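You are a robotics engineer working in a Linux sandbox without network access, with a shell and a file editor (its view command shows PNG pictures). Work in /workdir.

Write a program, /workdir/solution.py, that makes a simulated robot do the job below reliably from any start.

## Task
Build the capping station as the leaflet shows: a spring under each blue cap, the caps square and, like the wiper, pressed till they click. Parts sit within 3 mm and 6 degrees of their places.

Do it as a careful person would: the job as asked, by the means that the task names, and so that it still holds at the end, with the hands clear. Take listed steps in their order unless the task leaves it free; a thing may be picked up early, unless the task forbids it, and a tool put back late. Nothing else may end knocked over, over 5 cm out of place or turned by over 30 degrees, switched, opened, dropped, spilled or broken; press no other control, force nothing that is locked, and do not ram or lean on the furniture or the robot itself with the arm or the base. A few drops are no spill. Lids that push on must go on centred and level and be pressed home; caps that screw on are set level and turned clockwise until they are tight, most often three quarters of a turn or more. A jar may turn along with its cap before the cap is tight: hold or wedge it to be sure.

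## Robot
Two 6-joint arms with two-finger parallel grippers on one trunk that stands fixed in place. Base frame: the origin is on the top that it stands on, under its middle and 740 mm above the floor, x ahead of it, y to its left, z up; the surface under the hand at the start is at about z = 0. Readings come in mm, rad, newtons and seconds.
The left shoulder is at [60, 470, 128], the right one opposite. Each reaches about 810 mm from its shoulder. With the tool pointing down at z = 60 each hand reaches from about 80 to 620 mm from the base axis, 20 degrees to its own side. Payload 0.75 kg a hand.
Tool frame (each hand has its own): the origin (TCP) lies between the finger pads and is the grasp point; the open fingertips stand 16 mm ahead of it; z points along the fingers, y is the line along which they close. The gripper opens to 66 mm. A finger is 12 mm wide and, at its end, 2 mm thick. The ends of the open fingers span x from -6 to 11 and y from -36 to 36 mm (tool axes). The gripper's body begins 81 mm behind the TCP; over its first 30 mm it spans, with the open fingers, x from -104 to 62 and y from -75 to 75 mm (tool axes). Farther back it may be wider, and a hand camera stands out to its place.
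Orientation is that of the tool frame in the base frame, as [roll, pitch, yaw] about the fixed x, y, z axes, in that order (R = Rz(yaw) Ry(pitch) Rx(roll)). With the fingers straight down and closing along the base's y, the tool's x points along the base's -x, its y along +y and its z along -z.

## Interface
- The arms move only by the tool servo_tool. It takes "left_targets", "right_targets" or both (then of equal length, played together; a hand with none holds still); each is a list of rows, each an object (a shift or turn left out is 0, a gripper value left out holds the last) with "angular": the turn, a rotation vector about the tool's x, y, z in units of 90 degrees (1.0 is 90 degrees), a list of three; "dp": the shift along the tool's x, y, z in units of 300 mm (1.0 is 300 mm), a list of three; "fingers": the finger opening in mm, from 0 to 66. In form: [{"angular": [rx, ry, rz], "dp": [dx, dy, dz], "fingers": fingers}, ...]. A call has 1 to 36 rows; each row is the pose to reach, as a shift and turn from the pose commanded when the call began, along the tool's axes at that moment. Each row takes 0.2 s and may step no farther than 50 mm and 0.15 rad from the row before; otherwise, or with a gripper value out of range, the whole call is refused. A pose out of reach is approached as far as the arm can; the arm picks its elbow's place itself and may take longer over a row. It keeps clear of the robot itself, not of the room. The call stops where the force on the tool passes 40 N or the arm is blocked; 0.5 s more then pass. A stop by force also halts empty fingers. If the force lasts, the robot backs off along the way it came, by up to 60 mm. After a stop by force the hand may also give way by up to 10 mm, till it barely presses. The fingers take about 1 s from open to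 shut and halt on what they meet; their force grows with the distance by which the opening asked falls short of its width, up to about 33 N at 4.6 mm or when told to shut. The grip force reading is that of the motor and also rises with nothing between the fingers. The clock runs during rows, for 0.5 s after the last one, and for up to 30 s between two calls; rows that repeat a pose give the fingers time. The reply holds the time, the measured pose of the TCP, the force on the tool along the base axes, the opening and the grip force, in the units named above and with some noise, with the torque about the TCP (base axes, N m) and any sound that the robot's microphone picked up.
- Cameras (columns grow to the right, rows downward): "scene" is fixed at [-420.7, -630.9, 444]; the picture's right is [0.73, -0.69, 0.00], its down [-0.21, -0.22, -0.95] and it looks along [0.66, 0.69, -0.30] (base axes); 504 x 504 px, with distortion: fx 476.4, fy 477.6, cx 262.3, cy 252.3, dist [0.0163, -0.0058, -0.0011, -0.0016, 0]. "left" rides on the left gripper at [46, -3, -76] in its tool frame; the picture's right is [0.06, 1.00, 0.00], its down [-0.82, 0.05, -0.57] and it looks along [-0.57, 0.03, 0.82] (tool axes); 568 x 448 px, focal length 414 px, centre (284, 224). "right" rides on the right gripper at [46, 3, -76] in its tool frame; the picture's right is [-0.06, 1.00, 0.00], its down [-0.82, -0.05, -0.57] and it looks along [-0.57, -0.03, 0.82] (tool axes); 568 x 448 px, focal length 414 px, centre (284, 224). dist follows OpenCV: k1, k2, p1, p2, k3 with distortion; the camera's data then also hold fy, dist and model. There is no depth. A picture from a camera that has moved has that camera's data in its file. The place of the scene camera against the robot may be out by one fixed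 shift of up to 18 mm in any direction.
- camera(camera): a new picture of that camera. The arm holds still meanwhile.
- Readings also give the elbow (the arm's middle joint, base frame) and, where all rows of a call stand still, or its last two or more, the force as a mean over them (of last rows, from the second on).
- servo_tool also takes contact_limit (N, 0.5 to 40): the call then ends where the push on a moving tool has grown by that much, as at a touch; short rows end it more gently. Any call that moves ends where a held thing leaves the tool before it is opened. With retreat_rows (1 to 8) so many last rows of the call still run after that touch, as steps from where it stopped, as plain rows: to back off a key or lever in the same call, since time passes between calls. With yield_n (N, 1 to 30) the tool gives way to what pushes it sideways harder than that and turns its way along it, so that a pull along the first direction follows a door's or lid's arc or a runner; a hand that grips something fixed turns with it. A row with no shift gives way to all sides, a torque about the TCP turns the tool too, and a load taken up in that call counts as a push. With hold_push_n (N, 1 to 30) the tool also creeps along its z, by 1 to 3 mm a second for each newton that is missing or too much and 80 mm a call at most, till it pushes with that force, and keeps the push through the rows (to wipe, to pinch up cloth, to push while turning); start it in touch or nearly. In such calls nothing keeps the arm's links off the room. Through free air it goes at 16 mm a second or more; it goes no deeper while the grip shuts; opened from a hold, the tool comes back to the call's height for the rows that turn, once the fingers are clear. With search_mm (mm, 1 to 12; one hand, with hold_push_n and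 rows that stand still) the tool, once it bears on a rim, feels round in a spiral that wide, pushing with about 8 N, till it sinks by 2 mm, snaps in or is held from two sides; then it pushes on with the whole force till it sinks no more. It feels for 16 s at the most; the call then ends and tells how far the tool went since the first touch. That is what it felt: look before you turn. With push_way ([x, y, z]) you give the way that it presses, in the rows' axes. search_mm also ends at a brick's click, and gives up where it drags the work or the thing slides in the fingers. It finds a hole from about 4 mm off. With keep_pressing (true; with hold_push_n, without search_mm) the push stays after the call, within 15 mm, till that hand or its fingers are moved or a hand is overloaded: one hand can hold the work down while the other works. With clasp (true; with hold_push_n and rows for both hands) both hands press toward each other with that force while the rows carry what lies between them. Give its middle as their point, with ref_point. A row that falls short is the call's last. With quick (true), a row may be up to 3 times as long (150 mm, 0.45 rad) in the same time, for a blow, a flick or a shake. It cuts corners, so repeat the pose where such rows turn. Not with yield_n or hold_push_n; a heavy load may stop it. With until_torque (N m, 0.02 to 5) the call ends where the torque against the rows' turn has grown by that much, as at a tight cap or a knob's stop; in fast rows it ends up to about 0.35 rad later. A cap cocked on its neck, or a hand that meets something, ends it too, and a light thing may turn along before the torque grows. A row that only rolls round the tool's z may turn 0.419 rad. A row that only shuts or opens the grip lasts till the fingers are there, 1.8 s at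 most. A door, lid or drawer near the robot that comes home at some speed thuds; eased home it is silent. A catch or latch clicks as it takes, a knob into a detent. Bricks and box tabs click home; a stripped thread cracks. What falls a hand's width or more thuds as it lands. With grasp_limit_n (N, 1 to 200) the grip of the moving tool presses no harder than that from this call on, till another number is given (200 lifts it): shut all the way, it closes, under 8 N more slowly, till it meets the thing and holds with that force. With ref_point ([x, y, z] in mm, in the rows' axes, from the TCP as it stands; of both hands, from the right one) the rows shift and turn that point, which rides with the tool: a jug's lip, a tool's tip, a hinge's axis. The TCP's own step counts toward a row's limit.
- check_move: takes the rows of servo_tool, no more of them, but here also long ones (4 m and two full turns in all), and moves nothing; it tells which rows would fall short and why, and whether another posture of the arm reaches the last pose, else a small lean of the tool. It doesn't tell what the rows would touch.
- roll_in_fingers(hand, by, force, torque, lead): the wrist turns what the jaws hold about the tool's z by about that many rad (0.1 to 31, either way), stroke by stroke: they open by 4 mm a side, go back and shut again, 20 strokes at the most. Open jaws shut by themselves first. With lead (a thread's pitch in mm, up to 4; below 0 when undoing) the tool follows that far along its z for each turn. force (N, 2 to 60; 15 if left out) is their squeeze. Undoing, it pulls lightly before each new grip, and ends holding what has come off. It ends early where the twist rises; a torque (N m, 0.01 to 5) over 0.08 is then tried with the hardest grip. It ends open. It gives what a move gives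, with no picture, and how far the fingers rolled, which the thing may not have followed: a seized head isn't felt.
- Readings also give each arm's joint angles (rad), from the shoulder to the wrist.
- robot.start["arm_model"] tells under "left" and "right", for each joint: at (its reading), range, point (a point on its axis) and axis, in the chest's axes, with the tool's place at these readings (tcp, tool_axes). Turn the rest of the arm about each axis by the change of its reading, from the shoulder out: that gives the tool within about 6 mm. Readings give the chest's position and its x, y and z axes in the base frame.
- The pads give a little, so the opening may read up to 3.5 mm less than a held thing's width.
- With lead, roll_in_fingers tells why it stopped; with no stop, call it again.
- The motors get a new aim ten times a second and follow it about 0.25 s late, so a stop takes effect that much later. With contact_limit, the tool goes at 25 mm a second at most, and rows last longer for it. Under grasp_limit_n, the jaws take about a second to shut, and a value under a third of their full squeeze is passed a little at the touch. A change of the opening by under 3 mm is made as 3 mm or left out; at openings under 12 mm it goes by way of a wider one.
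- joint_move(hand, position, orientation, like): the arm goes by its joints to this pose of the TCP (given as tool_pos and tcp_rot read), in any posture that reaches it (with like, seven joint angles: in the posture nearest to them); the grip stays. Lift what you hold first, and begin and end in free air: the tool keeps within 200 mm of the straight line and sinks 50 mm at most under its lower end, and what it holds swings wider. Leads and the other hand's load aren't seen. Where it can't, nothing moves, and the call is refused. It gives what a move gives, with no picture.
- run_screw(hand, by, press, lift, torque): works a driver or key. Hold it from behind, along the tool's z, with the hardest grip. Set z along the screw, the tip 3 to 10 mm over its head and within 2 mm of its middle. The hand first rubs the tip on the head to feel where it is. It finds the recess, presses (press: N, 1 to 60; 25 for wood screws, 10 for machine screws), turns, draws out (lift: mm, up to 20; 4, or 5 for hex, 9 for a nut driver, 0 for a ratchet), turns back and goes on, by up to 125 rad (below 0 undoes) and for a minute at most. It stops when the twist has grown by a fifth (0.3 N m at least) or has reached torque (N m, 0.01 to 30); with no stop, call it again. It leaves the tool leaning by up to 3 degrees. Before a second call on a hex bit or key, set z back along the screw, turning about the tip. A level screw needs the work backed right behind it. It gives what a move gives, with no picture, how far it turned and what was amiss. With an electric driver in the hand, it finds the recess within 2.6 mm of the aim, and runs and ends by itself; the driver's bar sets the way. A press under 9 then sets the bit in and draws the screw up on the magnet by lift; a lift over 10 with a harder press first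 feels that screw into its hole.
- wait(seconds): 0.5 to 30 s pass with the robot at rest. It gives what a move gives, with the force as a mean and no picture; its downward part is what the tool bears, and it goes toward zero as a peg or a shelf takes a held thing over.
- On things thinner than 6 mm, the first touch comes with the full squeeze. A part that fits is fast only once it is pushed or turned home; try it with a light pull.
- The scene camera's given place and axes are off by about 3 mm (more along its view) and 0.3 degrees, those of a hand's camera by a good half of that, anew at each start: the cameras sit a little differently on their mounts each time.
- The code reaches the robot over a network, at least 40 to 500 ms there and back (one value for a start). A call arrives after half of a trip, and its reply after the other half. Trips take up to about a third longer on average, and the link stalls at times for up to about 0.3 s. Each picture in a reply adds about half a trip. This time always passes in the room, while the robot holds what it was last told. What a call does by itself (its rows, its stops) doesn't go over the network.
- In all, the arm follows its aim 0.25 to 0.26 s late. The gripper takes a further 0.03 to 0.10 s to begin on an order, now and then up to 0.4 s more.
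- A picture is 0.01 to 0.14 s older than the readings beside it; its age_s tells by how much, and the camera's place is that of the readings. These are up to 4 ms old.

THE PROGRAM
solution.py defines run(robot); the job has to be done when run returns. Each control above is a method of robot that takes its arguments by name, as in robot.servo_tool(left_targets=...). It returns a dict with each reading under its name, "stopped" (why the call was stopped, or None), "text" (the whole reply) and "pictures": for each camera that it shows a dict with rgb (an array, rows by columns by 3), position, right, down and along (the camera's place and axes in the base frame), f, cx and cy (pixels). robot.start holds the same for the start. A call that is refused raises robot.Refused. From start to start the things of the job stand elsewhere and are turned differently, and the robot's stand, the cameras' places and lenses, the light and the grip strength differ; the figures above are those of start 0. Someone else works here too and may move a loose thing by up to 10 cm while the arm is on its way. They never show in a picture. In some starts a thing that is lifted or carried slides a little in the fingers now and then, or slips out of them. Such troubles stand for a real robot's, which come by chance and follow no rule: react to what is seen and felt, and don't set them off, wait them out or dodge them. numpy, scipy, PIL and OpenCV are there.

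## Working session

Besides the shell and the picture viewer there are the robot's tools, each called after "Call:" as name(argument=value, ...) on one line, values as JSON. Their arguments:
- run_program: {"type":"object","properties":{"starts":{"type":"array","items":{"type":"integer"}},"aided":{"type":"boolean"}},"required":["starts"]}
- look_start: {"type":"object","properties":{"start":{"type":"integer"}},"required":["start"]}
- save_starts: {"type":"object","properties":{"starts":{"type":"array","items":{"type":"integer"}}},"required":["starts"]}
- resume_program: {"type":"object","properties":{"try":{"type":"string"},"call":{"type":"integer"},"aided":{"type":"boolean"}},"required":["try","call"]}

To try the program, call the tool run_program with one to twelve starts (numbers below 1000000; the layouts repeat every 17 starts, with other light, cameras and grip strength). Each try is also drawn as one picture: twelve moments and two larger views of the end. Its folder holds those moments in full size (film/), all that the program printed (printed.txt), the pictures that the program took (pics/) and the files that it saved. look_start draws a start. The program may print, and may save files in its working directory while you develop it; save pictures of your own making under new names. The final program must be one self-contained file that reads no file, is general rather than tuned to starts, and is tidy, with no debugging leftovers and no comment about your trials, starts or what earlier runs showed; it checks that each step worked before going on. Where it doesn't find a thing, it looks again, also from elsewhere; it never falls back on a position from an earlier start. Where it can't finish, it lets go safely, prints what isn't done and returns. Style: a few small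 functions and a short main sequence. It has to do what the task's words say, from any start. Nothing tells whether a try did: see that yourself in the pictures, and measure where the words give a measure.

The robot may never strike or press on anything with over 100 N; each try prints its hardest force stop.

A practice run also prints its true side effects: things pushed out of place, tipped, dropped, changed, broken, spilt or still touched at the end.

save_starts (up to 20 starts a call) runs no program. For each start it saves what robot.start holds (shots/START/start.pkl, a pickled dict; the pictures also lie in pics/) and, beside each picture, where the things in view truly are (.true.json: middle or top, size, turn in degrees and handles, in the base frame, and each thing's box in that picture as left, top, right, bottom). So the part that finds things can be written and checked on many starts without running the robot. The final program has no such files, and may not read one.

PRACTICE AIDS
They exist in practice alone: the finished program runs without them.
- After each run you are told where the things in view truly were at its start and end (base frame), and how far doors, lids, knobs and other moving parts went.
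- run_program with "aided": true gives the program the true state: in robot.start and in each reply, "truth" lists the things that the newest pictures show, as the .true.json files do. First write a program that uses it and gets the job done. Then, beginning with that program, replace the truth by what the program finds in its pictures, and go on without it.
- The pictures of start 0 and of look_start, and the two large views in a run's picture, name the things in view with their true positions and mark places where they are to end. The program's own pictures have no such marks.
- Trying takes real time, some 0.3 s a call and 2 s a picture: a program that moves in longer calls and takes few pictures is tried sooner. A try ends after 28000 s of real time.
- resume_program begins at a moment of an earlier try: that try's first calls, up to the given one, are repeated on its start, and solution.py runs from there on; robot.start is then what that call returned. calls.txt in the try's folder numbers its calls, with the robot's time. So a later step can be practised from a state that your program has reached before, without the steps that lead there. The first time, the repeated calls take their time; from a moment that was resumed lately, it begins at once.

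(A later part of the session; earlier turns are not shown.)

```bash
cd /workdir && cat src/f_calib.py src/g_room.py src/h_detect.py src/i_station0.py
```

```text
# ---------------------------------------------------------------- calibration on the plate

def fit_mount(arm, views):
    """Finds how the camera sits on its mount from where the fingers appear."""
    fingers = Shape([box((1, 1), 0, 1, edges="", solid=False)])
    fingers.points, fingers.ways = fingers.sample(
        [line for f in finger_outlines(arm.opening)
         for line in ((0.5 * (f[0] + f[1]), f[1]), (f[1], f[2]), (f[2], 0.5 * (f[2] + f[3])))])
    shifts = []
    for view in views:
        free, view.free = view.free, np.ones_like(view.free)
        found, _ = fit(fingers, view.tool, [view], (1.5, 1.2, 1.8, 0.003, 0.003, 0.003), (24, 12, 6, 3))
        shifts.append(twist(inv(found) @ view.tool))
        view.free = free
    arm.given_mount = arm.mount = untwist(np.median(shifts, axis=0)) @ arm.mount


def find_plate(view):
    """The plate's pose and the share of its edges that match, from a view that may be degrees off."""
    red, blue, light, _ = view.colours
    best = None, 0.0
    for outline in blobs(view.free & (blue - red > -0.12) & (light > -1.7) & (light < 0.5), 9000)[:2]:
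        place, width, length = footprint(view.ground(outline, 5))
        if not (100 < width < 190 and 170 < length < 340):
            continue
        for turn, dx, dy in itertools.product((0, np.pi), (-7, 7), {-9, 9, (length - 255) / 2, (255 - length) / 2}):
            found = fit(PLATE, place @ pose((dx, dy, 0), (0, 0, turn)), [view], (12, 12, 15, 0.07, 0.07, 0.07), (24, 12, 6, 3))
            best = max(best, found, key=lambda f: f[1])
            if best[1] > 0.72:
                return best
    return best


class Calibration:
    """Finds the plate's pose and the arms' errors that explain all sightings of the plate."""

    SPREAD = np.array([(0.02, 0.01, 0.008, 0.06, 0.03, 0.05),     # joint offsets
                       (0.5, 0.7, 0.7, 0.003, 0.003, 0.003),      # camera mount
                       (5.0, 3.0, 1.5, 0.003, 0.005, 0.002)])     # base
    NOISE = np.array([0.4, 0.4, 0.4, 0.003, 0.003, 0.003])

    def __init__(self, arms):
        self.arms, self.sightings, self.values, self.plate = arms, [], None, None

    def add(self, view, plate):
        if self.values is None:
            self.values = np.r_[plate[0, 3], plate[1, 3], 100 * yaw_of(plate), np.zeros(2 * self.SPREAD.size)]
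        self.sightings.append((view.arm, view.joints, inv(plate) @ view.camera))

    def misses(self, values):
        self.plate = pose((values[0], values[1], 0), (0, 0, values[2] / 100))
        for arm, (offsets, mount, base) in zip(self.arms, values[3:].reshape(2, 3, 6) * self.SPREAD):
            arm.offsets, arm.mount = offsets, arm.given_mount @ untwist(mount)
            arm.base = pose(arm.shoulder) @ untwist(base) @ pose(-arm.shoulder)
        return np.concatenate([values[3:]] + [twist(camera @ inv(arm.tool(joints) @ arm.mount) @ self.plate) / self.NOISE
                                              for arm, joints, camera in self.sightings])

    def solve(self):
        self.values = least_squares(self.misses, self.values, loss="soft_l1", f_scale=2, max_nfev=25, ftol=1e-4).x
        self.misses(self.values)


# ---------------------------------------------------------------- keeping clear of things

# Sections of a finger: z, least and greatest x, and inner and outer y beyond half the opening.
FINGER_SECTIONS = [(17.3, -2, 8.5, 0, 1.5), (11, -4, 10, 0.3, 3.5), (5, -6, 11, 0.5, 5.5), (-2, -8, 13, 1, 8),
                   (-10, -11, 15, 2, 12), (-20, -17, 17.5, 3, 17), (-35, -27, 27, 3, 26), (-53, -22, 22, 3, 28)]
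# Rail, camera, bracket and wrist, as boxes in the tool frame.
HAND_BOXES = [((-36, 26), (-76, 76), (-104, -71)), ((40, 63), (-12, 12), (-94, -70)),
              ((-117, -40), (-24, 24), (-136, -94)), ((-40, 30), (-35, 35), (-225, -104))]
READY = np.array([0, -0.17, 1.67, 0, 1.64, 0])  # a raised posture, good for swinging round
# Ways to leave a place: straight up by so much, and then such a share of the way to the raised posture.
EXITS = [(0, 0), (30, 0), (70, 0), (0, 0.15), (30, 0.3), (0, 0.5), (30, 0.6), (0, 1)]


@functools.cache
def hand_points(opening):
    """Points on the hand in the tool frame; the fourth column is the distance that each has to keep."""
    points = [(x, side * (y + opening / 2), z, 0.07 * (17.3 - z))
              for z, x0, x1, *ys in FINGER_SECTIONS for x in np.linspace(x0, x1, 3) for y in ys for side in (1, -1)]
    for spans in HAND_BOXES:
        points += itertools.product(*[np.linspace(a, b, 2 + (b - a) // 40) for a, b in spans], [8])
    return np.array(points)


class Room:
    """What is known of the table and of the things on it."""

    def __init__(self, arms):
        self.plate, self.sides, self.parts = None, None, []
        self.fixtures = [Thing(Shape([rod(50, 0, 50), rod(38, 50, 130)]), np.eye(4)),
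                         Thing(Shape([rod(22, 0, 900)]), pose((0, 0, 90), (0, -0.2, 0)))]
        self.fixtures += [Thing(Shape([rod(110, 0, 22), rod(62, 22, 130)]), shift(*arm.shoulder[:2])) for arm in arms]

    def enclose(self, sides, leaflet):
        """Adds the leaflet, the wall behind it and the wall at the table's left side."""
        self.sides = sides
        self.fixtures += [leaflet, Thing(Shape([box((100, 3000), 0, 900)]), shift(leaflet.middle[0] + 150)),
                          Thing(Shape([box((3000, 100), 0, 900)]), shift(0, sides[1] + 45))]

    def near(self, spot, distance, but=None):
        return [thing for thing in self.things(but) if thing.distance(spot)[0] < distance]

    def things(self, but=None):
        return [t for t in [self.plate, *self.fixtures, *self.parts] if t and t is not but]

    def clearance(self, arm, joints, opening, load=None, but=None, floor=0):
        """The least distance of the arm, and of a load given as points in the tool frame, from everything."""
        points = hand_points(round(opening))
        if load is not None:
            points = np.vstack([points, np.c_[load, np.zeros(len(load))]])
        forearm = apply(arm.elbow(joints + arm.offsets), [(0, 0, 0), (0, 0, 100), (0, 0, 200)])
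        spots, keep = np.vstack([apply(arm.tool(joints), points[:, :3]), forearm]), np.r_[points[:, 3], 50, 35, 35]
        gaps = np.min([spots[:, 2] - floor] + [thing.distance(spots) for thing in self.things(but)], axis=0)
        return (gaps - keep).min()

    def route(self, arm, goal, opening):
        """A way through free air to the goal: up, across and down, as low as is safe above any loose part."""
        part = arm.held and arm.held.part
        measure = functools.partial(self.clearance, arm, opening=max(opening, arm.opening),
                                    load=part and part.outline(), but=part, floor=25)

        def free(a, b, need):
            return all(measure(q) > need for q in np.linspace(a, b, 3 + int(20 * abs(a - b).max())))

        def exits(q):
            for rise, share in EXITS:
                top = arm.solve(shift(z=rise) @ arm.tool(q))
                high = top + share * (READY - top) * (0, 1, 1, 1, 1, 0)
                if not rise or reachable(top):
                    yield [q] + [top] * (rise > 0) + [high] * (share > 0)

        tight = min(15, measure(arm.joints) - 3, measure(goal) - 3)
        ups, downs = ([way for way in exits(q) if all(free(a, b, tight) for a, b in zip(way, way[1:]))]
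                      for q in (arm.joints, goal))
        for need in (15, tight):
            for i, k in sorted(itertools.product(range(len(ups)), range(len(downs))), key=sum):
                if free(ups[i][-1], downs[k][-1], need):
                    return ups[i][1:] + downs[k][::-1]
        raise Trouble(f"no free way for the {arm.hand} arm")


def reachable(joints):
    return bool((joints > JOINT_LOW).all() and (joints < JOINT_HIGH).all())


def gaze(point, heading, tilt, distance):
    """The tool pose at which the point shows clear of the fingers, so far from the camera."""
    return pose(point, (0, 0, heading)) @ about_y(tilt) @ DOWN @ shift(0.33 * distance - 46, 0, 76 - 0.94 * distance)


# ---------------------------------------------------------------- finding things in pictures

GRID = np.mgrid[:PICTURE[1]:2, :PICTURE[0]:2][::-1].transpose(1, 2, 0)
Hint = collections.namedtuple("Hint", "colour spot size")


def coloured(view, colour):
    return view.free & (cv2.inRange(np.dstack(view.colours[:3]), *colour) > 0)


def find_sides(views):
    """The least and the greatest y of the table."""
    tops = [cv2.erode(view.colours[3].astype(np.uint8), np.ones((9, 9)))[::2, ::2] > 0 for view in views]
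    return np.percentile(np.vstack([view.ground(GRID[top]) for view, top in zip(views, tops)])[:, 1], (0.1, 99.9))


def find_leaflet(views, plate):
    """The leaflet's stand, from the white sheet's lower edge: the one edge that all views put in the same place."""
    points = np.vstack([np.zeros((0, 3))] + [view.ground(outline[view.shows(outline + 6) & view.shows(outline - 6)])
                                            for view in views for outline in blobs(coloured(view, WHITE), 5000, 9)])
    points = points[(points[:, 0] > plate[0, 3] + 90) & (points[:, 0] < 800)]
    votes = [(np.convolve(np.histogram(apply(about_z(-yaw), points)[:, 0], 1000, (0, 1000))[0], np.ones(5), "same"), yaw)
             for yaw in deg(np.arange(-25, 25, 0.5))]
    counts, yaw = max(votes, key=lambda vote: vote[0].max())
    if counts.max() < 150:
        raise Trouble("the leaflet was not found")
    edge = apply(inv(about_z(yaw) @ shift(counts.argmax())), points)
    seen = np.histogram(edge[abs(edge[:, 0]) < 3, 1], 300, (-600, 600))[0] > 0
    cover = np.convolve(seen, np.ones(LEAFLET_WIDTH // 4), "same")
    middles = 4 * np.nonzero(cover >= cover.max() - 1)[0] - 598
    half = (LEAFLET_WIDTH + np.ptp(middles)) / 2
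    return Thing(Shape([prism(LEAFLET_SECTION, -half, half)]),
                 about_z(yaw) @ pose((counts.argmax() - 2, middles.mean(), 0), (np.pi / 2, 0, 0)))


def unexplained(view, room, rim):
    """Where the view shows the table, the plate's bare faces but for so much of its rim, or something unknown."""
    points, eye = view.ground(GRID), view.camera[:3, 3]
    details = Shape([*room.plate.shape.prisms[2:], box((57, 41), 10, 11, (8, 82)),
                     *frame((127.5, 255.4), rim, 0, 5.3), *frame((98.5, 223.4), 0.1, 5.3, 10)], 99)
    free = (points[:, 0] > -30) & (points[:, 1] > room.sides[0] + 8) & (norm(points - eye, axis=1) < 600)
    for thing, margin in [(Thing(details, room.plate.pose), 1.5), *[(t, 3.5) for t in room.fixtures + room.parts]]:
        free[free] = ~thing.hides(points[free], eye, margin)
    free = view.free & np.kron(free.reshape(GRID.shape[:2]), np.ones((2, 2), np.uint8))
    return cv2.erode(free, np.ones((3, 3)), borderValue=0) > 0


def hints(view, room, colours):
    """Where the view shows something of these colours that is not yet known."""
    scale, found = FOCUS / (1.1 * view.camera[2, 3]), []
    unknown = functools.cache(functools.partial(unexplained, view, room))
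    for colour in colours:
        if colour is STEEL:
            light = np.log(cv2.GaussianBlur(view.rgb.mean(2, dtype=np.float32), (0, 0), 0.5) + 12)
            glints = cv2.morphologyEx(light, cv2.MORPH_TOPHAT, cv2.getStructuringElement(cv2.MORPH_ELLIPSE, (5, 5)))
            glints = cv2.GaussianBlur((glints - 0.08).clip(0, 0.25) * unknown(0.1), (0, 0), 3.3 * scale)
            rows, columns = np.nonzero((glints > 0.027) & (glints == cv2.dilate(glints, np.ones((int(20 * scale),) * 2))))
            found += [Hint(colour, spot, 15) for spot in view.ground(np.c_[columns, rows], 10)]
        else:
            least = (300 if colour is WHITE else 50) * scale ** 2
            patches = [footprint(view.ground(outline, 10))
                       for outline in blobs(coloured(view, colour) & unknown(14.5), least, 2 * int(2.5 * scale) + 1)]
            found += [Hint(colour, place[:3, 3] + (0, 0, 10), length) for place, _, length in patches if length < 230]
    return found


def floors(station, spot):
    """The heights of the table and of the station's wide faces near the spot."""
    x, y, _ = apply(inv(station.pose), spot)
    return {0} | {p["high"] for p in station.shape.prisms if np.ptp(p["outline"], axis=0).min() > 30
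                  and cv2.pointPolygonTest(p["outline"].astype(np.float32), (x, y), True) > -15}


def identify(hint, views, room):
    """The part that best explains what the views show at a hint from the last one, and its share of matching edges."""
    best, pixel, others = (-np.inf, None, 0.0), views[-1].pixels(hint.spot), room.near(hint.spot, 40 + hint.size / 2)
    for kind, floor in itertools.product([k for k in KINDS if k.colour is hint.colour], floors(room.plate, hint.spot)):
        for posture in kind.postures:
            lying = rested(kind.shape, posture, floor)
            x, y, z = apply(lying, kind.shape.middle)
            spot, up = views[-1].ground(pixel, z)[0] * (1, 1, 0), abs(posture[2, :3])
            guesses = [pose(spot, (0, 0, yaw)) @ shift(-x, -y) @ lying
                       for yaw in np.arange(0, np.pi * (2 - up[2]), 4 / norm(kind.shape.size))]
            place, match = locate(kind.shape, guesses, views, 22, np.r_[4 - 3 * up, 0.01 + 0.15 * up], others)
            edges = sum(len(visible_edges(view, kind.shape, place, others)[0]) for view in views) * kind.shape.step
            score = (match - 0.3) * edges ** 0.25
            print("    is it", kind.name, floor, up, round(match, 2), round(score, 2))
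            if score > best[0]:
                best = score, Part(kind, rested(kind.shape, place, floor)), match
    return best[1:]


# ---------------------------------------------------------------- looking round

# Survey poses: swing toward the middle (degrees), distance from the shoulder, height, tilt (degrees).
SURVEY = [(0, 250, 265, 27), (15, 330, 225, 5), (30, 250, 265, 27), (45, 420, 225, 5),
          (72, 420, 225, 5), (90, 250, 265, 27), (60, 250, 265, 27)]
# Looks at the plate: how far along it toward the arm, heading from the arm's own, tilt (both in degrees), distance.
PLATE_LOOKS = [(40, 0, 0, 190), (-40, 0, -20, 170), (0, 80, 0, 170), (0, 155, 10, 200),
               (50, 40, 25, 170), (0, -80, 0, 170), (0, -155, 10, 200), (-40, -30, -10, 230)]
# Looks round a spot (heading, tilt, distance), and close looks at it in the order of their preference (tilt, heading).
NEAR_LOOKS = [(0, 0, 260), (90, 0, 240), (-90, 0, 240), (0, 30, 300), (160, 0, 240)]
CLOSE_LOOKS = list(itertools.product((0, 20, -20, 35), (0, 90, -90, 170, 45, -45, 135, -135)))


class Cell:
    """The two arms, and what they know of the room."""

    def __init__(self, robot):
        self.arms = [Arm(robot, "left"), Arm(robot, "right")]
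        self.room, self.calibration = Room(self.arms), Calibration(self.arms)
        self.lost_at = None

    def move(self, arm, goal, opening=None):
        """Takes the arm to these joint positions, once the other arm is out of the way."""
        for other in self.arms:
            if other is not arm and other.side * other.now[1, 3] < 400:
                other.follow(self.room.route(other, READY, other.opening))
        arm.follow(self.room.route(arm, goal, arm.opening if opening is None else opening), opening,
                   20 if arm.held else 40)

    def sweep(self, arm, extra_swing=0):
        """Pictures of the arm's half of the table from high above."""
        for swing, out, height, tilt in SURVEY:
            tool = (pose(arm.shoulder * (1, 1, 0), (0, 0, -arm.side * deg(swing + extra_swing)))
                    @ pose((out, 0, height), (0, deg(tilt), 0)) @ DOWN)
            self.move(arm, arm.solve(tool), 66)
            yield arm.look()

    def sight_plate(self, views):
        """Adds the views that show enough of the plate to the calibration."""
        for view in views:
            guess, _ = locate(PLATE, [self.calibration.plate], [view], 30, (4, 4, 4, 0.02, 0.02, 0.02))
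            found, match = fit(PLATE, guess, [view], (9, 9, 9, 0.05, 0.05, 0.05), (6, 3))
            if match > 0.6 and len(visible_edges(view, PLATE, found, ())[0]) > 250:
                self.calibration.add(view, found)
                self.calibration.solve()
        self.room.plate = Thing(PLATE, self.calibration.plate)

    def first_look(self, arm):
        """Sweeps the table till the plate is seen, and calibrates the arm roughly on it."""
        for extra_swing in (0, 14, -8):
            views = list(self.sweep(arm, extra_swing))
            arm.tint = np.median(np.vstack([view.table_tint() for view in views]), axis=0) - TABLE_COLOUR
            fit_mount(arm, views)
            sightings = [(view, *find_plate(view)) for view in views]
            for view, place, match in sightings:
                if match > 0.6:
                    self.calibration.add(view, place)
            if any(match > 0.6 for _, _, match in sightings):
                self.calibration.solve()
                self.sight_plate([view for view, _, match in sightings if match <= 0.6])
                return views
        raise Stuck("the base plate was not found")

    def looks(self, arm, poses):
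        """Pictures of spots, each from a heading beside the arm's own, a tilt (both in degrees) and a distance."""
        for spot, heading, tilt, distance in poses:
            dx, dy, _ = spot - arm.shoulder
            goal = arm.solve(gaze(spot, np.arctan2(dy, dx) + deg(heading), deg(tilt), distance))
            if reachable(goal) and self.room.clearance(arm, goal, 66) > 20:
                try:
                    self.move(arm, goal, 66)
                except Trouble:
                    continue
                yield arm.look()

    def plate_looks(self, arm):
        return self.looks(arm, [(apply(self.room.plate.pose, (0, y * arm.side, 10)), *rest) for y, *rest in PLATE_LOOKS])

    def survey(self):
        """Maps the room, calibrates both arms on the plate, and gives all the views taken."""
        views = [view for arm in self.arms for view in self.first_look(arm)]
        self.room.enclose(find_sides(views), find_leaflet(views, self.room.plate.pose))
        for arm in self.arms:
            for view in self.plate_looks(arm):
                self.sight_plate([view])
                views.append(view)
        self.lost_at = self.room.plate.middle
        return views

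    def nearest_first(self, spot):
        return sorted(self.arms, key=lambda arm: norm(spot - arm.shoulder))

    def views_round(self, spot):
        """Pictures of the surroundings of a spot, and then of everything."""
        arms = self.nearest_first(spot)
        yield from self.looks(arms[0], [(spot * (1, 1, 0), *rest) for rest in NEAR_LOOKS])
        for extra_swing, arm in itertools.product((0, 12), arms):
            yield from self.plate_looks(arm)
            yield from self.sweep(arm, extra_swing)

    def close_views(self, spot, size):
        """Up to four close pictures of a thing of this size, from different sides."""
        poses = [(spot, heading, tilt, 135 + 0.7 * size) for tilt, heading in CLOSE_LOOKS]
        return itertools.islice((view for arm in self.nearest_first(spot) for view in self.looks(arm, poses)), 4)

    def inspect(self, hint):
        """Looks closely at a hint, and notes the part that is there, if any."""
        views, blanks, spot = [], 0, hint.spot
        for view in self.close_views(spot, hint.size):
            near = [h for h in hints(view, self.room, [hint.colour]) if norm(h.spot - spot) < 25 + h.size / 2]
            blanks += not near
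            if blanks > len(views) + 1:
                break
            views += [view] * bool(near)
            if near and len(views) > 1:
                part, match = identify(min(near, key=lambda h: norm(h.spot - spot)), views, self.room)
                print("    inspected", part.kind.name, round(match, 2), part.middle, part.pose[2, :3], len(views))
                if match > 0.66 - 0.04 * len(views):
                    self.room.parts.append(part)
                    return
        print("    nothing at", spot)

    def look_for(self, kind, count, views):
        """Follows up the hints in the views till so many loose parts of the kind are known. Tells whether they are."""
        def enough():
            return sum(part.kind is kind for part in self.room.parts) >= count

        views, examined = iter(views), []
        while not enough() and (view := next(views, None)):
            for hint in hints(view, self.room, [kind.colour]):
                if not enough() and all(norm(hint.spot - spot) > 12 for spot in examined):
                    examined.append(hint.spot)
                    self.inspect(hint)
        return enough()

    def forget(self, part):
        """Notes that a part is no longer where it was thought to be."""
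        self.room.parts.remove(part)
        self.lost_at = part.middle
```

```bash
cd /workdir && cat src/j_handling.py src/k_build.py
```

```text
# ---------------------------------------------------------------- taking parts and putting them down

PINCH = np.array([3.3, 0, 12.0])  # where the fingers bear on a part, in the tool frame
FINGERTIP = np.array([(8.5, 0, 17.3), (-2, 0, 17.3), (11, 0, 5), (-6, 0, 5)])
RELEASE = 7                       # by how much the fingers open to let go
CARRY = 45                        # the height at which a load clears all loose parts
AXES = dict(x=0, y=1, z=2)
Grasp = collections.namedtuple("Grasp", "cost arm part grip width opening")
Rest = collections.namedtuple("Rest", "cost tool")


def pinching(point, heading, tilt):
    """The tool pose that pinches this point, leaning about the line along which the fingers close."""
    return pose(point, (0, 0, heading)) @ about_y(tilt) @ DOWN @ pose(-PINCH)


def above(tool, height):
    """The tool pose, raised if need be till the fingertips are at this height."""
    return shift(z=max(0, height - apply(tool, FINGERTIP)[:, 2].min())) @ tool


def at_pinch(move):
    """The twist about the pinch that makes a move in the tool frame."""
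    return twist(pose(-PINCH) @ move @ pose(PINCH))


def slid(grip, move):
    """A grip changed by a twist about the pinch."""
    return pose(PINCH) @ untwist(move) @ pose(-PINCH) @ grip


def strain(arm, *tools):
    """How awkward the poses are for the arm: infinite where one is out of reach."""
    joints = np.array([arm.solve(tool) for tool in tools])
    if not reachable(joints):
        return np.inf
    room = np.minimum(joints - JOINT_LOW, JOINT_HIGH - joints).min(0)
    return 10 * np.maximum(0.25 - room, 0).sum() + 2 * max(1.1 - joints[0, 2], 0) + 0.1 * abs(joints[0, 5])


def cheapest(options, count=1):
    return sorted((option for option in options if option.cost < np.inf), key=lambda option: option.cost)[:count]


class Hands(Cell):
    """Picks, carries and sets down."""

    def __init__(self, robot):
        super().__init__(robot)
        self.strays = []  # spots beside parts that have been inspected once
        self.taken = []   # tool poses of the grasps tried so far, so that one that fails is not chosen for ever

    def gap(self, arm, tools, openings, part):
        """The least clearance of the hand at these poses."""
        return min(self.room.clearance(arm, arm.solve(tool), opening, but=part) for tool in tools for opening in openings)

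    def grasps(self, arm, part, tilts):
        """The ways in which the hand can take the part as it lies."""
        kind, tried = part.kind, []
        middle, floor = apply(part.pose, (0, 0, kind.height)), apply(part.pose, part.shape.corners)[:, 2].min()
        for turn, (axis, width), sign, tilt in itertools.product(kind.turns, kind.widths.items(), (1, -1), tilts):
            dx, dy, dz = sign * (part.pose @ turn)[:3, AXES[axis]]
            tool = above(pinching(middle, np.arctan2(-dx, dy), deg(tilt)), floor + 1.5)
            if abs(dz) > 0.14 or any(abs(tool - other).max() < 0.02 for other in tried):
                continue
            tried.append(tool)
            approach = [tool @ shift(z=-back) for back in (0, 15, 45)]
            repeats = sum((abs(twist(inv(tool) @ other)) < (5, 5, 5, 0.2, 0.2, 0.3)).all() for other in self.taken)
            cost = strain(arm, *approach, shift(z=CARRY) @ tool) + abs(tilt) / 15 + 1.5 * repeats
            for spare in (18, 11, 6) if cost < np.inf else ():
                gap = self.gap(arm, approach, [width + spare], part)
                if gap > 0.8:
                    yield Grasp(cost + (18 - spare) / 4 + 2 / gap, arm, part, inv(tool) @ part.pose, width, width + spare)
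                    break

    def placing(self, grasp, tool):
        """What it costs to come down to this pose, let go and leave upward."""
        way = [shift(z=up) @ tool for up in (1.5, 12, CARRY)]
        cost = strain(grasp.arm, *way)
        if cost < np.inf:
            gap = self.gap(grasp.arm, way, [grasp.width, grasp.width + RELEASE], grasp.part)
            cost += 3 / gap if gap > 0.5 else np.inf
        return Rest(cost, tool)

    def see(self, arm, part):
        """Looks at a part that should lie under the hand, notes its pose, and makes sure of its surroundings."""
        view, up = arm.look(), abs(part.pose[2, :3])
        found, match = locate(part.shape, [part.pose], [view], 25, np.r_[3 - 2.3 * up, 0.005 + 0.1 * up],
                              self.room.near(part.middle, 100, but=part))
        print("    see", part.kind.name, round(match, 2), twist(inv(part.pose) @ found) * (1, 1, 1, 57, 57, 57))
        if match > 0.5:
            part.pose = found
        strays = [hint for hint in hints(view, self.room, COLOURS) if part.distance(hint.spot)[0] < 30 + hint.size / 2
                  and all(norm(hint.spot - spot) > 12 for spot in self.strays)]
        if match <= 0.5 or strays:
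            print("    strays", strays)
            self.forget(part)
            for hint in strays:
                self.strays.append(hint.spot)
                self.inspect(hint)
            raise Trouble(f"the {part.kind.name} or something beside it has moved")

    def pick(self, grasp):
        arm, part = grasp.arm, grasp.part
        back = shift(z=apply(grasp.grip, part.shape.corners)[:, 2].min() - FINGERTIP[0, 2] - 6)
        tool = part.pose @ inv(grasp.grip)
        self.taken.append(tool)
        self.move(arm, arm.solve(tool @ shift(z=-20) @ back), grasp.opening)
        for attempt in range(3):
            self.see(arm, part)
            tool = part.pose @ inv(grasp.grip)
            if attempt and norm((tool @ back - arm.now)[:3, 3]) < 2.2:
                break
            arm.settle(tool @ back, tool, PINCH, 1.0)
        arm.glide(tool, 1.8, contact_limit=15)
        miss = at_pinch(inv(arm.now) @ tool)
        arm.held, part.grip = grasp, slid(grasp.grip, miss * (1, 0, 1, 0, 1, part.kind.round))
        arm.fingers(0, part.kind.squeeze)
        print("    at grasp", miss * (1, 1, 1, 57, 57, 57), "opening", arm.opening)
        if not -7 < arm.opening - grasp.width < 2:
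            self.let_go(arm)
            self.forget(part)
            raise Trouble(f"the fingers missed the {part.kind.name}")
        arm.rise(CARRY)

    def regard(self, view):
        """Notes how the held part sits in the fingers. Tells whether that is about as it was."""
        part = view.arm.held.part
        spread = np.r_[0.8 + 0.4 * abs(part.grip[2, :3]), 0.02 + 0.03 * abs(part.grip[1, :3])]
        fits = [fit(part.shape, view.tool @ slid(part.grip, (0, 0, drop, 0, swing, 0)), [view], spread, (8, 4, 3))
                for drop in (0, 3.5, 7) for swing in (0, -0.2, 0.2)]
        found, match = max(fits, key=lambda f: f[1] + 0.15 * (f is fits[0]))
        change = at_pinch(inv(view.tool) @ found @ inv(part.grip))
        print("    in hand", round(match, 2), change * (1, 1, 1, 57, 57, 57), np.array([f[1] for f in fits]), view.opening)
        part.pose, part.grip = found, inv(view.tool) @ found
        return norm(change[:3]) < 2.5 and norm(change[3:]) < 0.07

    def hover(self, arm, options, height):
        """Takes the held part over the cheapest of the places that suit its grip. Gives the view there, and the place."""
        for _ in range(3):
            for rest in cheapest(options(arm.held, arm.held.part.grip)):
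                self.move(arm, arm.solve(shift(z=height) @ rest.tool))
                view = arm.look()
                if self.regard(view):
                    return view, rest.tool
        raise Trouble(f"the {arm.held.part.kind.name} cannot be put down as it is held")

    def let_go(self, arm):
        grasp = arm.held
        arm.relax()
        grasp.part.pose, arm.held = arm.now @ grasp.part.grip, None
        arm.fingers(min(max(grasp.width, arm.opening) + RELEASE, 66))
        arm.rise(42)

    def free_spots(self, part):
        """Places on the table with room for the part and the fingers, those best for both arms first."""
        spots = np.array([(x, y, 5.0) for x in range(60, 460, 15) for y in range(-330, 331, 15)])
        spare = np.min([thing.distance(spots) for thing in self.room.things(but=part)], axis=0) - norm(part.shape.size) / 2
        far = np.max([norm(spots - arm.shoulder, axis=1) for arm in self.arms], axis=0)
        costs = np.maximum(far - 520, 0) / 25 + np.maximum(45 - spare, 0) / 8
        chosen = []
        for k in np.argsort(costs):
            if spare[k] > 12 and len(chosen) < 8 and all(norm(spots[k] - spot) > 40 for _, spot in chosen):
                chosen.append((costs[k], spots[k]))
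        return chosen

    def rests(self, grasp, grip, spots):
        """The ways to put the part down on a free spot, as nearly upright as the hand can turn it."""
        found, shape = [], grasp.part.shape
        for axis, sign in itertools.product(range(3), (1, -1)):
            ux, uy, uz = sign * grip[:3, axis]
            upright = axis == 2 and (sign > 0 or len(grasp.part.kind.postures) < 4)
            tilt, toppled = np.arctan2(ux, -uz), 0 if upright else 1 + (axis == 2)
            if abs(uy) > 0.5 or abs(tilt) > deg(58):
                continue
            for (cost, spot), heading, ease in itertools.product(spots, np.arange(12) * np.pi / 6, (0, 9)):
                tool = pinching(spot, heading, tilt - np.sign(tilt) * deg(ease))
                tool = pose((spot - apply(tool @ grip, shape.middle)) * (1, 1, 0)) @ tool
                tool = above(shift(z=-apply(tool @ grip, shape.corners)[:, 2].min()) @ tool, 0.5)
                drop = apply(tool @ grip, shape.corners)[:, 2].min()
                found.append(Rest(cost + 30 * toppled + ease / 3 + drop + strain(grasp.arm, tool), tool))
        return [Rest(rest.cost + self.placing(grasp, rest.tool).cost, rest.tool) for rest in cheapest(found, 40)]

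    def put_down(self, arm, tool):
        """Lowers the held part to this pose, or till it touches, and lets go."""
        with contextlib.suppress(Trouble):
            arm.glide(shift(z=-1) @ tool, 2, contact_limit=8)
        self.let_go(arm)

    def set_aside(self, arm):
        """Puts the held part down where it is easier to take, and has it looked at afresh."""
        part = arm.held.part
        _, tool = self.hover(arm, functools.partial(self.rests, spots=self.free_spots(part)), CARRY)
        self.put_down(arm, tool)
        self.forget(part)

    def plan_relay(self, parts):
        """The best grasp by which to take one of the parts to a better place."""
        plans = []
        for part in parts:
            spots = self.free_spots(part)
            for arm, tilt in itertools.product(self.arms, (0, -15, 15, -30, 30, -40, 40, -48, 48)):
                for grasp in cheapest(self.grasps(arm, part, [tilt]), 2):
                    plans += [grasp._replace(cost=grasp.cost + rest.cost)
                              for rest in cheapest(self.rests(grasp, grasp.grip, spots))]
        return next(iter(cheapest(plans)), None)

    def recover(self, arm):
        """Frees the hand after a mishap."""
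        part = arm.held and arm.held.part
        arm.relax()
        if part:
            arm.fingers(0, part.kind.squeeze)
            if arm.opening < 4:
                part.pose, arm.held = arm.now @ part.grip, None
                self.forget(part)
        if self.room.clearance(arm, arm.joints, arm.opening, arm.held and part.outline(), part) < 20:
            arm.rise(35)
        if arm.held:
            self.set_aside(arm)

    def withdraw(self, arm):
        """Lets go of anything that the hand holds, and raises the arm clear."""
        with contextlib.suppress(Trouble):
            self.recover(arm)
        with contextlib.suppress(Trouble):
            if arm.held:
                self.put_down(arm, shift(z=-apply(arm.now, arm.held.part.outline())[:, 2].min()) @ arm.now)
            self.move(arm, READY, 66)


# ---------------------------------------------------------------- building the station

class Builder(Hands):
    """Fits the parts to the station."""

    def __init__(self, robot):
        super().__init__(robot)
        self.to_do = list(STEPS)

    def needed(self, kind):
        return sum(step[0] is kind for step in self.to_do)

    def get_ready(self):
        views = self.survey()
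        for kind in KINDS:
            self.look_for(kind, self.needed(kind) or 1, views)
        return True

    def find_missing(self):
        for kind in KINDS:
            if not self.look_for(kind, self.needed(kind), self.views_round(self.lost_at)):
                raise Stuck(f"a {kind.name} was not found")

    def seatings(self, grasp, grip, seat):
        """The ways in which the part, held so, can go on its seat."""
        return [self.placing(grasp, self.room.plate.pose @ seat @ turn @ inv(grip)) for turn in grasp.part.kind.turns]

    def plan_seating(self, parts, seat):
        """The best grasp that takes one of the parts straight to the seat."""
        for tilts in ((0,), (-15, 15)):
            for plan in cheapest(grasp._replace(cost=grasp.cost + rest.cost)
                                 for part in parts if part.pose[2, 2] > 0.9 for arm in self.arms
                                 for grasp in cheapest(self.grasps(arm, part, tilts), 4)
                                 for rest in self.seatings(grasp, grasp.grip, seat)):
                return plan
        return None

    def seat_in(self, view, part, seat):
        """The pose that the held part is to take, as this view shows the station."""
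        station = self.room.plate
        found, match = fit(station.shape, station.pose, [view], (0.6, 0.6, 0.5, 0.002, 0.002, 0.003), (5, 3), [part])
        print("    station", round(match, 2), twist(inv(station.pose) @ found) * (1, 1, 1, 57, 57, 57))
        goal = (found if match > 0.4 else station.pose) @ seat
        turn = yaw_of(inv(goal) @ part.pose)
        return goal @ about_z(turn if part.kind.round else np.pi * round(turn / np.pi))

    def lower(self, arm, tool, depth):
        """Lowers the held part onto its seat, stirring where it catches. Gives how far the tool stays above its pose."""
        point = arm.held.part.grip[:3, 3]

        def height():
            return apply(arm.now - tool, point)[2]

        arm.settle(shift(z=depth + 2.5) @ tool, tool, point, 0.55)
        for target in (*np.arange(depth - 3.5, 0, -4.5), -3):
            arm.glide(shift(z=target) @ tool, 1.2)
            print("    down", round(target, 1), apply(inv(tool @ arm.held.part.grip) @ arm.now, point), arm.push, arm.clicked)
            for radius in (2.5, 4.5):
                if height() > max(target + 2.5, 2.2) and not arm.clicked:
                    arm.stir(radius)
                    print("    stir", radius, apply(inv(tool @ arm.held.part.grip) @ arm.now, point), arm.push, arm.clicked)
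            if arm.clicked or height() > target + 3 and arm.push > 3.5:
                break
        return height()

    def press_home(self, arm):
        """Presses the held part straight down, harder and harder, till it clicks; if it won't, with a new grip."""
        grasp = arm.held
        for force in (10, 14, 18, 23, 30) * 3:
            if arm.clicked:
                return
            with contextlib.suppress(Trouble):
                arm.press(grasp.part.grip[:3, 3], force)
            print("    press", force, arm.now[:3, 3], arm.push, arm.clicked)
            if force == 30 and not arm.clicked:
                arm.relax()
                arm.fingers(grasp.width + 3)
                arm.fingers(0)
        print(f"The {grasp.part.kind.name} was pressed down, but no click was heard.")

    def insert(self, arm, seat):
        """Takes the held part to its seat, puts it in and lets go. Gives its intended pose."""
        part, kind = arm.held.part, arm.held.part.kind
        for _ in range(4):
            view, _ = self.hover(arm, functools.partial(self.seatings, seat=seat), kind.depth + 18)
            goal, height, arm.clicked = self.seat_in(view, part, seat), np.inf, False
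            with contextlib.suppress(Trouble):
                height = self.lower(arm, goal @ inv(part.grip), kind.depth)
            if arm.opening < 4:
                raise Trouble(f"the {kind.name} slipped out")
            if kind.clicks and (arm.clicked or height < 3.5):
                self.press_home(arm)
            elif height > 2.5:
                arm.glide(shift(z=kind.depth + 18) @ goal @ inv(part.grip), 2.5)
                continue
            self.let_go(arm)
            return goal
        raise Trouble(f"the {kind.name} would not go on its seat")

    def seated(self, arm, part):
        """Looks, from several sides if need be, whether the part sits at its pose."""
        arm.fingers(66)
        for view in itertools.chain([arm.look()], self.close_views(part.middle, part.shape.size.max())):
            found, match = fit(part.shape, part.pose, [view], (0.9, 0.9, 2, 0.04, 0.04, 0.1), (10, 6, 3), [self.room.plate])
            off = twist(inv(part.pose) @ found)
            print("    check", round(match, 2), off * (1, 1, 1, 57, 57, 57))
            if match > 0.55 and (abs(off) < (2, 2, 2.8, 0.08, 0.08, 1 if part.kind.round else 0.08)).all():
                return True
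        return False

    def in_the_way(self):
        """The loose parts that stand on the bare plate."""
        return [part for part in self.room.parts if len(self.to_do) == len(STEPS) and part.kind is not GEAR
                and apply(part.pose, part.shape.corners)[:, 2].min() > 3]

    def advance(self):
        """Takes the next part to its seat, or else a part to a better place. Tells whether one is now built in."""
        self.find_missing()
        kind, seat = self.to_do[0]
        parts = [part for part in self.room.parts if part.kind is kind]
        direct = None if self.in_the_way() else self.plan_seating(parts, seat)
        grasp = direct or self.plan_relay(self.in_the_way()) or self.plan_relay(parts)
        if not grasp:
            raise Stuck(f"there is no way to take the {kind.name}")
        arm, part = grasp.arm, grasp.part
        print("    plan", part.kind.name, bool(direct), arm.hand, part.pose[:3, 3], grasp.width, grasp.opening, round(grasp.cost, 1), round(np.degrees(np.arccos(-(part.pose @ inv(grasp.grip))[2, 2].clip(-1, 1)))))
        self.pick(grasp)
        if not direct:
            self.set_aside(arm)
            return False
        part.pose = self.insert(arm, seat)
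        if not (self.seated(arm, part) or kind.clicks):
            self.forget(part)
            raise Trouble(f"the {kind.name} does not sit in its place")
        self.room.parts.remove(part)
        self.room.plate = joined(self.room.plate, part)
        self.to_do.pop(0)
        return True

    def persist(self, step):
        """Repeats a step till it tells of success, and frees the hands after each mishap."""
        mishap = None
        for _ in range(14):
            try:
                for arm in self.arms if mishap else ():
                    self.recover(arm)
                mishap = None
                if step():
                    return
            except Trouble as trouble:
                print("Trying again:", trouble)
                mishap = trouble
        raise Stuck(mishap or "too many tries")


def run(robot):
    builder = Builder(robot)
    try:
        builder.persist(builder.get_ready)
        while builder.to_do:
            builder.persist(builder.advance)
        print("The capping station is built.")
    except Stuck as reason:
        print(f"Not finished: {reason}. Still to be fitted:", ", ".join(kind.name for kind, _ in builder.to_do))
    for arm in builder.arms:
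        builder.withdraw(arm)
```

```bash
cd /workdir && cat dev/log.py dev/dv.py dev/mk.sh dev/p.sh dev/rd.py tmp/t37.py dev/aid.py; ls runs | tail -40
```

```text
import pickle, time
class Logged:
    """Development wrapper: records each call and reply."""
    def __init__(s, robot, name='log.pkl'):
        s._r=robot; s.Refused=robot.Refused; s.start=robot.start; s._f=open(name,'wb'); s._n=0; s.tag=None
        s._put('start',{},robot.start)
    def _put(s,name,kw,rep):
        rep=dict(rep); rep['pictures']={c:{k:v for k,v in p.items() if k!='rgb'} for c,p in rep.get('pictures',{}).items()}
        pickle.dump(dict(n=s._n,name=name,kw=kw,rep=rep,tag=s.tag),s._f); s._f.flush(); s._n+=1
    def note(s,**kw):
        pickle.dump(dict(n=s._n,name='note',kw=kw,rep={'pictures':{}},tag=s.tag),s._f); s._f.flush()
    def __getattr__(s,name):
        fn=getattr(s._r,name)
        def call(**kw):
            rep=fn(**kw); s._last=rep; s._put(name,kw,rep); return rep
        return call
"""dev helpers: load src as one module, rebuild views from logs, draw."""
import sys,glob,types,numpy as np,cv2,pickle
sys.path.insert(0,'/workdir/dev'); import rd
from PIL import Image
np.set_printoptions(precision=2,suppress=True,linewidth=200)
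S=types.ModuleType('S'); sys.modules['S']=S
for f in sorted(glob.glob('/workdir/src/*.py')): exec(compile(open(f).read(),f,'exec'),S.__dict__)
globals().update({k:v for k,v in S.__dict__.items() if not k.startswith('__')})
def views(run,want=None,arms=None):
    L=rd.load(run); st=L[0]['rep']; arms=arms or {h:S.Kinematics(st,h) for h in('left','right')}; out=[]; last=st
    for e in L[1:]:
        if 'clock' in e['rep']: last=e['rep']
        for cam,p in e['rep']['pictures'].items():
            if cam=='scene' or 'file' not in p or (want and not want(e)): continue
            a=arms[cam]; a.joints=a.backward(S.reading(last,cam)); a.opening=last[cam+'_opening']
            v=S.View(a,rd.rgb(p)); v.tag=e['tag']; v.truth=e['rep'].get('truth'); v.file=p['file']; v.n=e['n']; out.append(v)
    return arms,out
def draw(view,items,s=3,crop=None,others=(),flip=True,gamma=.7,text=None):
    im=cv2.resize((255*(view.rgb/255.)**gamma).astype(np.uint8),None,fx=s,fy=s,interpolation=cv2.INTER_CUBIC); c=None
    for k,(shape,place) in enumerate(items):
        P,uv,nrm=S.visible_edges(view,shape,place,others if k==0 else [])
        if c is None: c=view.pixels(S.apply(place,shape.corners.mean(0))[None])[0]
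        for p,n in zip(uv,nrm):
            t=n[::-1]*(1,-1)*.8; a=((p+.5-t)*s-.5)*16; b=((p+.5+t)*s-.5)*16
            cv2.line(im,tuple(a.astype(int)),tuple(b.astype(int)),[(0,255,0),(255,0,255),(0,255,255),(255,255,0)][k%4],1,cv2.LINE_AA,4)
    if crop:
        c=(c*s).astype(int); x0=int(np.clip(c[0]-crop//2,0,im.shape[1]-crop)); y0=int(np.clip(c[1]-crop//2,0,im.shape[0]-crop)); im=im[y0:y0+crop,x0:x0+crop]
    im=np.ascontiguousarray(im[::-1,::-1] if flip else im)
    if text: cv2.putText(im,text,(3,14),0,.45,(255,255,0),1,cv2.LINE_AA)
    return im
def sheet(ims,cols,out='/workdir/tmp/a.png'):
    ims=list(ims)
    while len(ims)%cols: ims.append(0*ims[0])
    Image.fromarray(np.vstack([np.hstack(ims[i:i+cols]) for i in range(0,len(ims),cols)])).save(out)
def true_pose(t): 
    return S.pose([*t['centre'][:2],t['foot_top_z'][0]],(0,0,np.radians(t.get('yaw',t.get('turn',t.get('yaw_deg',0))))))
def calibrated(run,want=None,redo=False):
    """views of a run with the arms calibrated offline (cached)"""
    import os
    arms,V=views(run); f=f'/workdir/tmp/cal_{run}.pkl'
    if redo or not os.path.exists(f):
        c=S.Cell.__new__(S.Cell); c.arms=list(arms.values()); c.room=S.Room(c.arms); c.calibration=S.Calibration(c.arms)
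        for a in c.arms:
            c.sweep=lambda arm,e=0:[v for v in V if v.tag=='survey' and v.arm is arm]; a.opening=c.sweep(a,0)[0].opening; c.first_look(a)
        c.sight_plate([v for v in V if v.tag=='plate'])
        pickle.dump(dict(plate=c.calibration.plate,sight=[(a.hand,q,m) for a,q,m in c.calibration.sightings],**{h:{k:getattr(a,k) for k in('base','offsets','mount','given_mount','tint')} for h,a in arms.items()}),open(f,'wb'))
    K=pickle.load(open(f,'rb'))
    for h,a in arms.items(): a.__dict__.update(K[h])
    return arms,[v for v in V if not want or want(v)],K
RUNS=['010_start17']+[f'011_start{s}' for s in(18,20,24,27,29,31)]
def truth_of(v):
    """the truth entry that a close-up was aimed at (None if it was moved)"""
    for t in v.truth:
        if t['name']==v.tag[0] and list(t['centre'])==list(v.tag[1]): return t
KN={'lift gear':S.GEAR,'waste ink pad':S.PAD,'spittoon funnel':S.FUNNEL,'nozzle wiper':S.WIPER,'cap sled':S.SLED,'cap spring':S.SPRING,'nozzle cap':S.CAP}
SH={**{k:v.shape for k,v in KN.items()},'peg strip':S.STRIP.shape}
KA={**KN,'peg strip':S.STRIP}
def scatter(x,y,c=None,title='',size=(270,200),xr=None,yr=None):
    w,h=size; im=np.full((h,w,3),255,np.uint8); x=np.asarray(x,float); y=np.asarray(y,float); xr=xr or (x.min(),x.max()+1e-9); yr=yr or (y.min(),y.max()+1e-9)
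    X=lambda v:int(25+(v-xr[0])/(xr[1]-xr[0])*(w-32)); Y=lambda v:int(h-16-(v-yr[0])/(yr[1]-yr[0])*(h-34))
    for v in np.linspace(*yr,5): cv2.line(im,(25,Y(v)),(w,Y(v)),(215,)*3); cv2.putText(im,f'{v:.3g}',(0,Y(v)+3),0,.3,(0,0,0))
    for v in np.linspace(*xr,5): cv2.line(im,(X(v),14),(X(v),h-14),(215,)*3); cv2.putText(im,f'{v:.3g}',(X(v)-14,h-3),0,.3,(0,0,0))
    for i in range(len(x)):
        col=(0,0,0) if c is None else c[i] if np.ndim(c[i]) else (int(128+127*c[i]),int(200*(1-abs(c[i]))),int(128-127*c[i])); cv2.circle(im,(X(x[i]),Y(y[i])),2,tuple(map(int,col)),-1)
    cv2.putText(im,title,(30,11),0,.4,(0,0,0)); return im
ALL=RUNS+['016_start2']+[f'019_start{s}' for s in(38,39,40,42,43,45,47,49,50)]
def truths(V,tags=('survey',)):
    T={}
    for v in V:
        if v.tag in tags:
            for t in v.truth: T[t['name'],tuple(t['centre'])]=t
    return list(T.values())
def gauge(run,K):
    """from the true base frame to the calibrated one (plates stand on a 25 mm grid)"""
    return K['plate']@S.inv(S.shift(*np.round(K['plate'][:2,3]/25)*25))
def room_of(arms,V,K):
    r=S.Room(list(arms.values())); r.plate=S.Thing(S.PLATE,K['plate']); sv=[v for v in V if v.tag=='survey']
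    r.enclose(S.find_sides(sv),S.find_leaflet(sv,K['plate'])); return r
def tpose(G,t):
    P=S.pose([*t['centre'][:2],t['foot_top_z'][0]],(0,0,np.radians(t['yaw']+90)))
    if t['tilt']>45: P=S.pose(t['centre'],(0,0,np.radians(t['yaw'])))@S.about_y(np.pi/2)@S.pose(-SH[t['name']].middle)
    return G@P
#!/bin/bash
# mk.sh files... -> solution.py
cd /workdir; cat "$@" > solution.py; python -m py_compile solution.py && wc -l solution.py
#!/bin/bash
# printed output of a run without the long reply texts
grep -vE '^(left_|right_|chest |left joints|right joints)' /workdir/runs/$1*/printed.txt | cut -c1-${2:-220}
import pickle, glob, numpy as np, re
from PIL import Image
def load(run):
    """entries of a run's log; each picture gets 'file'."""
    d=run if '/' in run else glob.glob(f'/workdir/runs/{run}*')[0]
    out=[]
    with open(d+'/log.pkl','rb') as f:
        while True:
            try: out.append(pickle.load(f))
            except Exception: break
    for cam in ('left','right','scene'):
        files=sorted(glob.glob(f'{d}/pics/*_{cam}.png'),key=lambda s:int(s.split('/')[-1].split('_')[0]))
        ps=[e['rep']['pictures'][cam] for e in out if cam in e['rep']['pictures']]
        if len(ps)!=len(files): files=files[len(files)-len(ps):] if len(files)>len(ps) and not CUT else files
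        for p,f in zip(ps,files): p['file']=f
    return out
CUT=True
def shots(run):
    """(tag, cam, picture, last readings, truth)"""
    res=[]; last=None
    for e in load(run):
        if 'clock' in e['rep']: last=e['rep']
        for cam,p in e['rep']['pictures'].items():
            if 'file' in p: res.append(dict(tag=e['tag'],cam=cam,pic=p,last=last,truth=e['rep'].get('truth'),n=e['n']))
    return res
def rgb(p): return np.array(Image.open(p['file']).convert('RGB'))
# offline planning and routing check from truth, all layouts
import sys,time; sys.path.insert(0,'/workdir/dev')
from dv import *
def cell(run):
    arms,V,K=calibrated(run); G=gauge(run,K); c=Builder.__new__(Builder); c.arms=list(arms.values()); c.room=room_of(arms,V,K); c.taken=[]; c.to_do=list(STEPS)
    c.room.parts=[Part(KA[t['name']],tpose(G,t)) for t in truths(V) if 'leaf' not in t['name']]
    for p in c.room.parts: p.pose=rested(p.shape,p.pose,max(0,round(apply(p.pose,p.shape.corners)[:,2].min()))*(p.pose[2,2]>.9))
    for a in c.arms: a.joints=READY; a.held=None; a.opening=66
    return c
def go(c,arm,tool,opening):
    t0=time.time()
    try: n=len(c.room.route(arm,arm.solve(tool),opening))
    except Trouble as e: n='FAIL'
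    arm.joints=arm.solve(tool); arm.opening=opening
    return f' route {n} {time.time()-t0:.0f}s' if n=='FAIL' or time.time()-t0>4 else ''
if __name__=='__main__':
 for run in ALL[int(sys.argv[1])::2]:
  c=cell(run); print(run,flush=True); n=0
  while c.to_do and n<20:
        n+=1; kind,seat=c.to_do[0]; t0=time.time(); parts=[p for p in c.room.parts if p.kind is kind]
        d=None if c.in_the_way() else c.plan_seating(parts,seat); g=d or c.plan_relay(c.in_the_way()) or c.plan_relay(parts)
        if not g: print('  NO PLAN',kind.name,[p.pose[:3,3] for p in parts]); c.to_do.pop(0); continue
        arm,part=g.arm,g.part; tool=part.pose@inv(g.grip); s=f'  {part.kind.name} {bool(d)} {arm.hand} {part.pose[:3,3].round()} w{g.width} o{g.opening} c{g.cost:.1f} tilt{np.degrees(np.arccos(-tool[2,2].clip(-1,1))):.0f} {time.time()-t0:.0f}s'
        r=go(c,arm,tool@shift(z=apply(g.grip,part.shape.corners)[:,2].min()-43.3),g.opening); arm.joints=arm.solve(shift(z=45)@tool); arm.held=g; part.grip=g.grip; arm.opening=g.width
        rest=cheapest(c.seatings(g,g.grip,seat) if d else c.rests(g,g.grip,c.free_spots(part)))[0]
        r+=go(c,arm,shift(z=kind.depth+18 if d else 45)@rest.tool,g.width); arm.held=None; arm.joints=arm.solve(shift(z=42)@rest.tool); arm.opening=66
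        if not d or g.cost>5 or r: print(s+r,flush=True)
        part.pose=rest.tool@g.grip
        if d: c.room.parts.remove(part); c.room.plate=joined(c.room.plate,part); c.to_do.pop(0)
        else: part.pose=rested(part.shape,part.pose); print('      ->',part.pose[:3,3].round(),part.pose[2,:3].round(1))
KN={'lift gear':GEAR,'waste ink pad':PAD,'spittoon funnel':FUNNEL,'nozzle wiper':WIPER,'cap sled':SLED,'cap spring':SPRING,'nozzle cap':CAP}
def aided_setup(robot,cls):
    """survey + calibration, or the state saved by an earlier run when resuming"""
    import os
    np.set_printoptions(precision=2,suppress=True,linewidth=200)
    c=cls(robot); truth={}
    class Spy:
        def __getattr__(s,n): return getattr(robot,n)
        def camera(s,**kw):
            r=robot.camera(**kw)
            for t in r.get('truth',[]): truth[t['name'],tuple(np.round(np.array(t['centre'])/15))]=t
            return r
    for a in c.arms: a.robot=Spy()
    robot.tag='survey'
    for a in c.arms: c.first_look(a)
    for t in truth.values():
        P=pose([*t['centre'][:2],t['foot_top_z'][0]],(0,0,deg(t['yaw'])))
        if 'leaf' in t['name']: c.room.fixtures+=[Thing(Shape([prism([(-97,0),(97,0),(44,265)],-210,210)]),P@about_z(np.pi/2)@pose(turn=(np.pi/2,0,0))),Thing(Shape([box((100,2000),0,900)]),shift(t['centre'][0]+150))]
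        elif 'strip' in t['name']: c.room.fixtures.append(Thing(STRIP,P@about_z(np.pi/2)))
        else: c.room.parts.append(Part(KN[t['name']],P@about_z(np.pi/2)))
    c.room.fixtures.append(Thing(Shape([box((3000,100),0,900)]),shift(0,625)))
    robot.tag='plate'
    for a in c.arms: c.calibrate(a)
    return c
002_start1
003_start0
004_start0
005_start0
006_start0
008_start0
009_start0
010_start17
011_start18
011_start20
011_start24
011_start27
011_start29
011_start31
012_start17
013_start17
014_start0
015_start0
016_start0
016_start2
016_start3
016_start7
017_start0
018_start0
018_start3
019_start38
019_start39
019_start40
019_start42
019_start43
019_start45
019_start47
019_start49
019_start50
```

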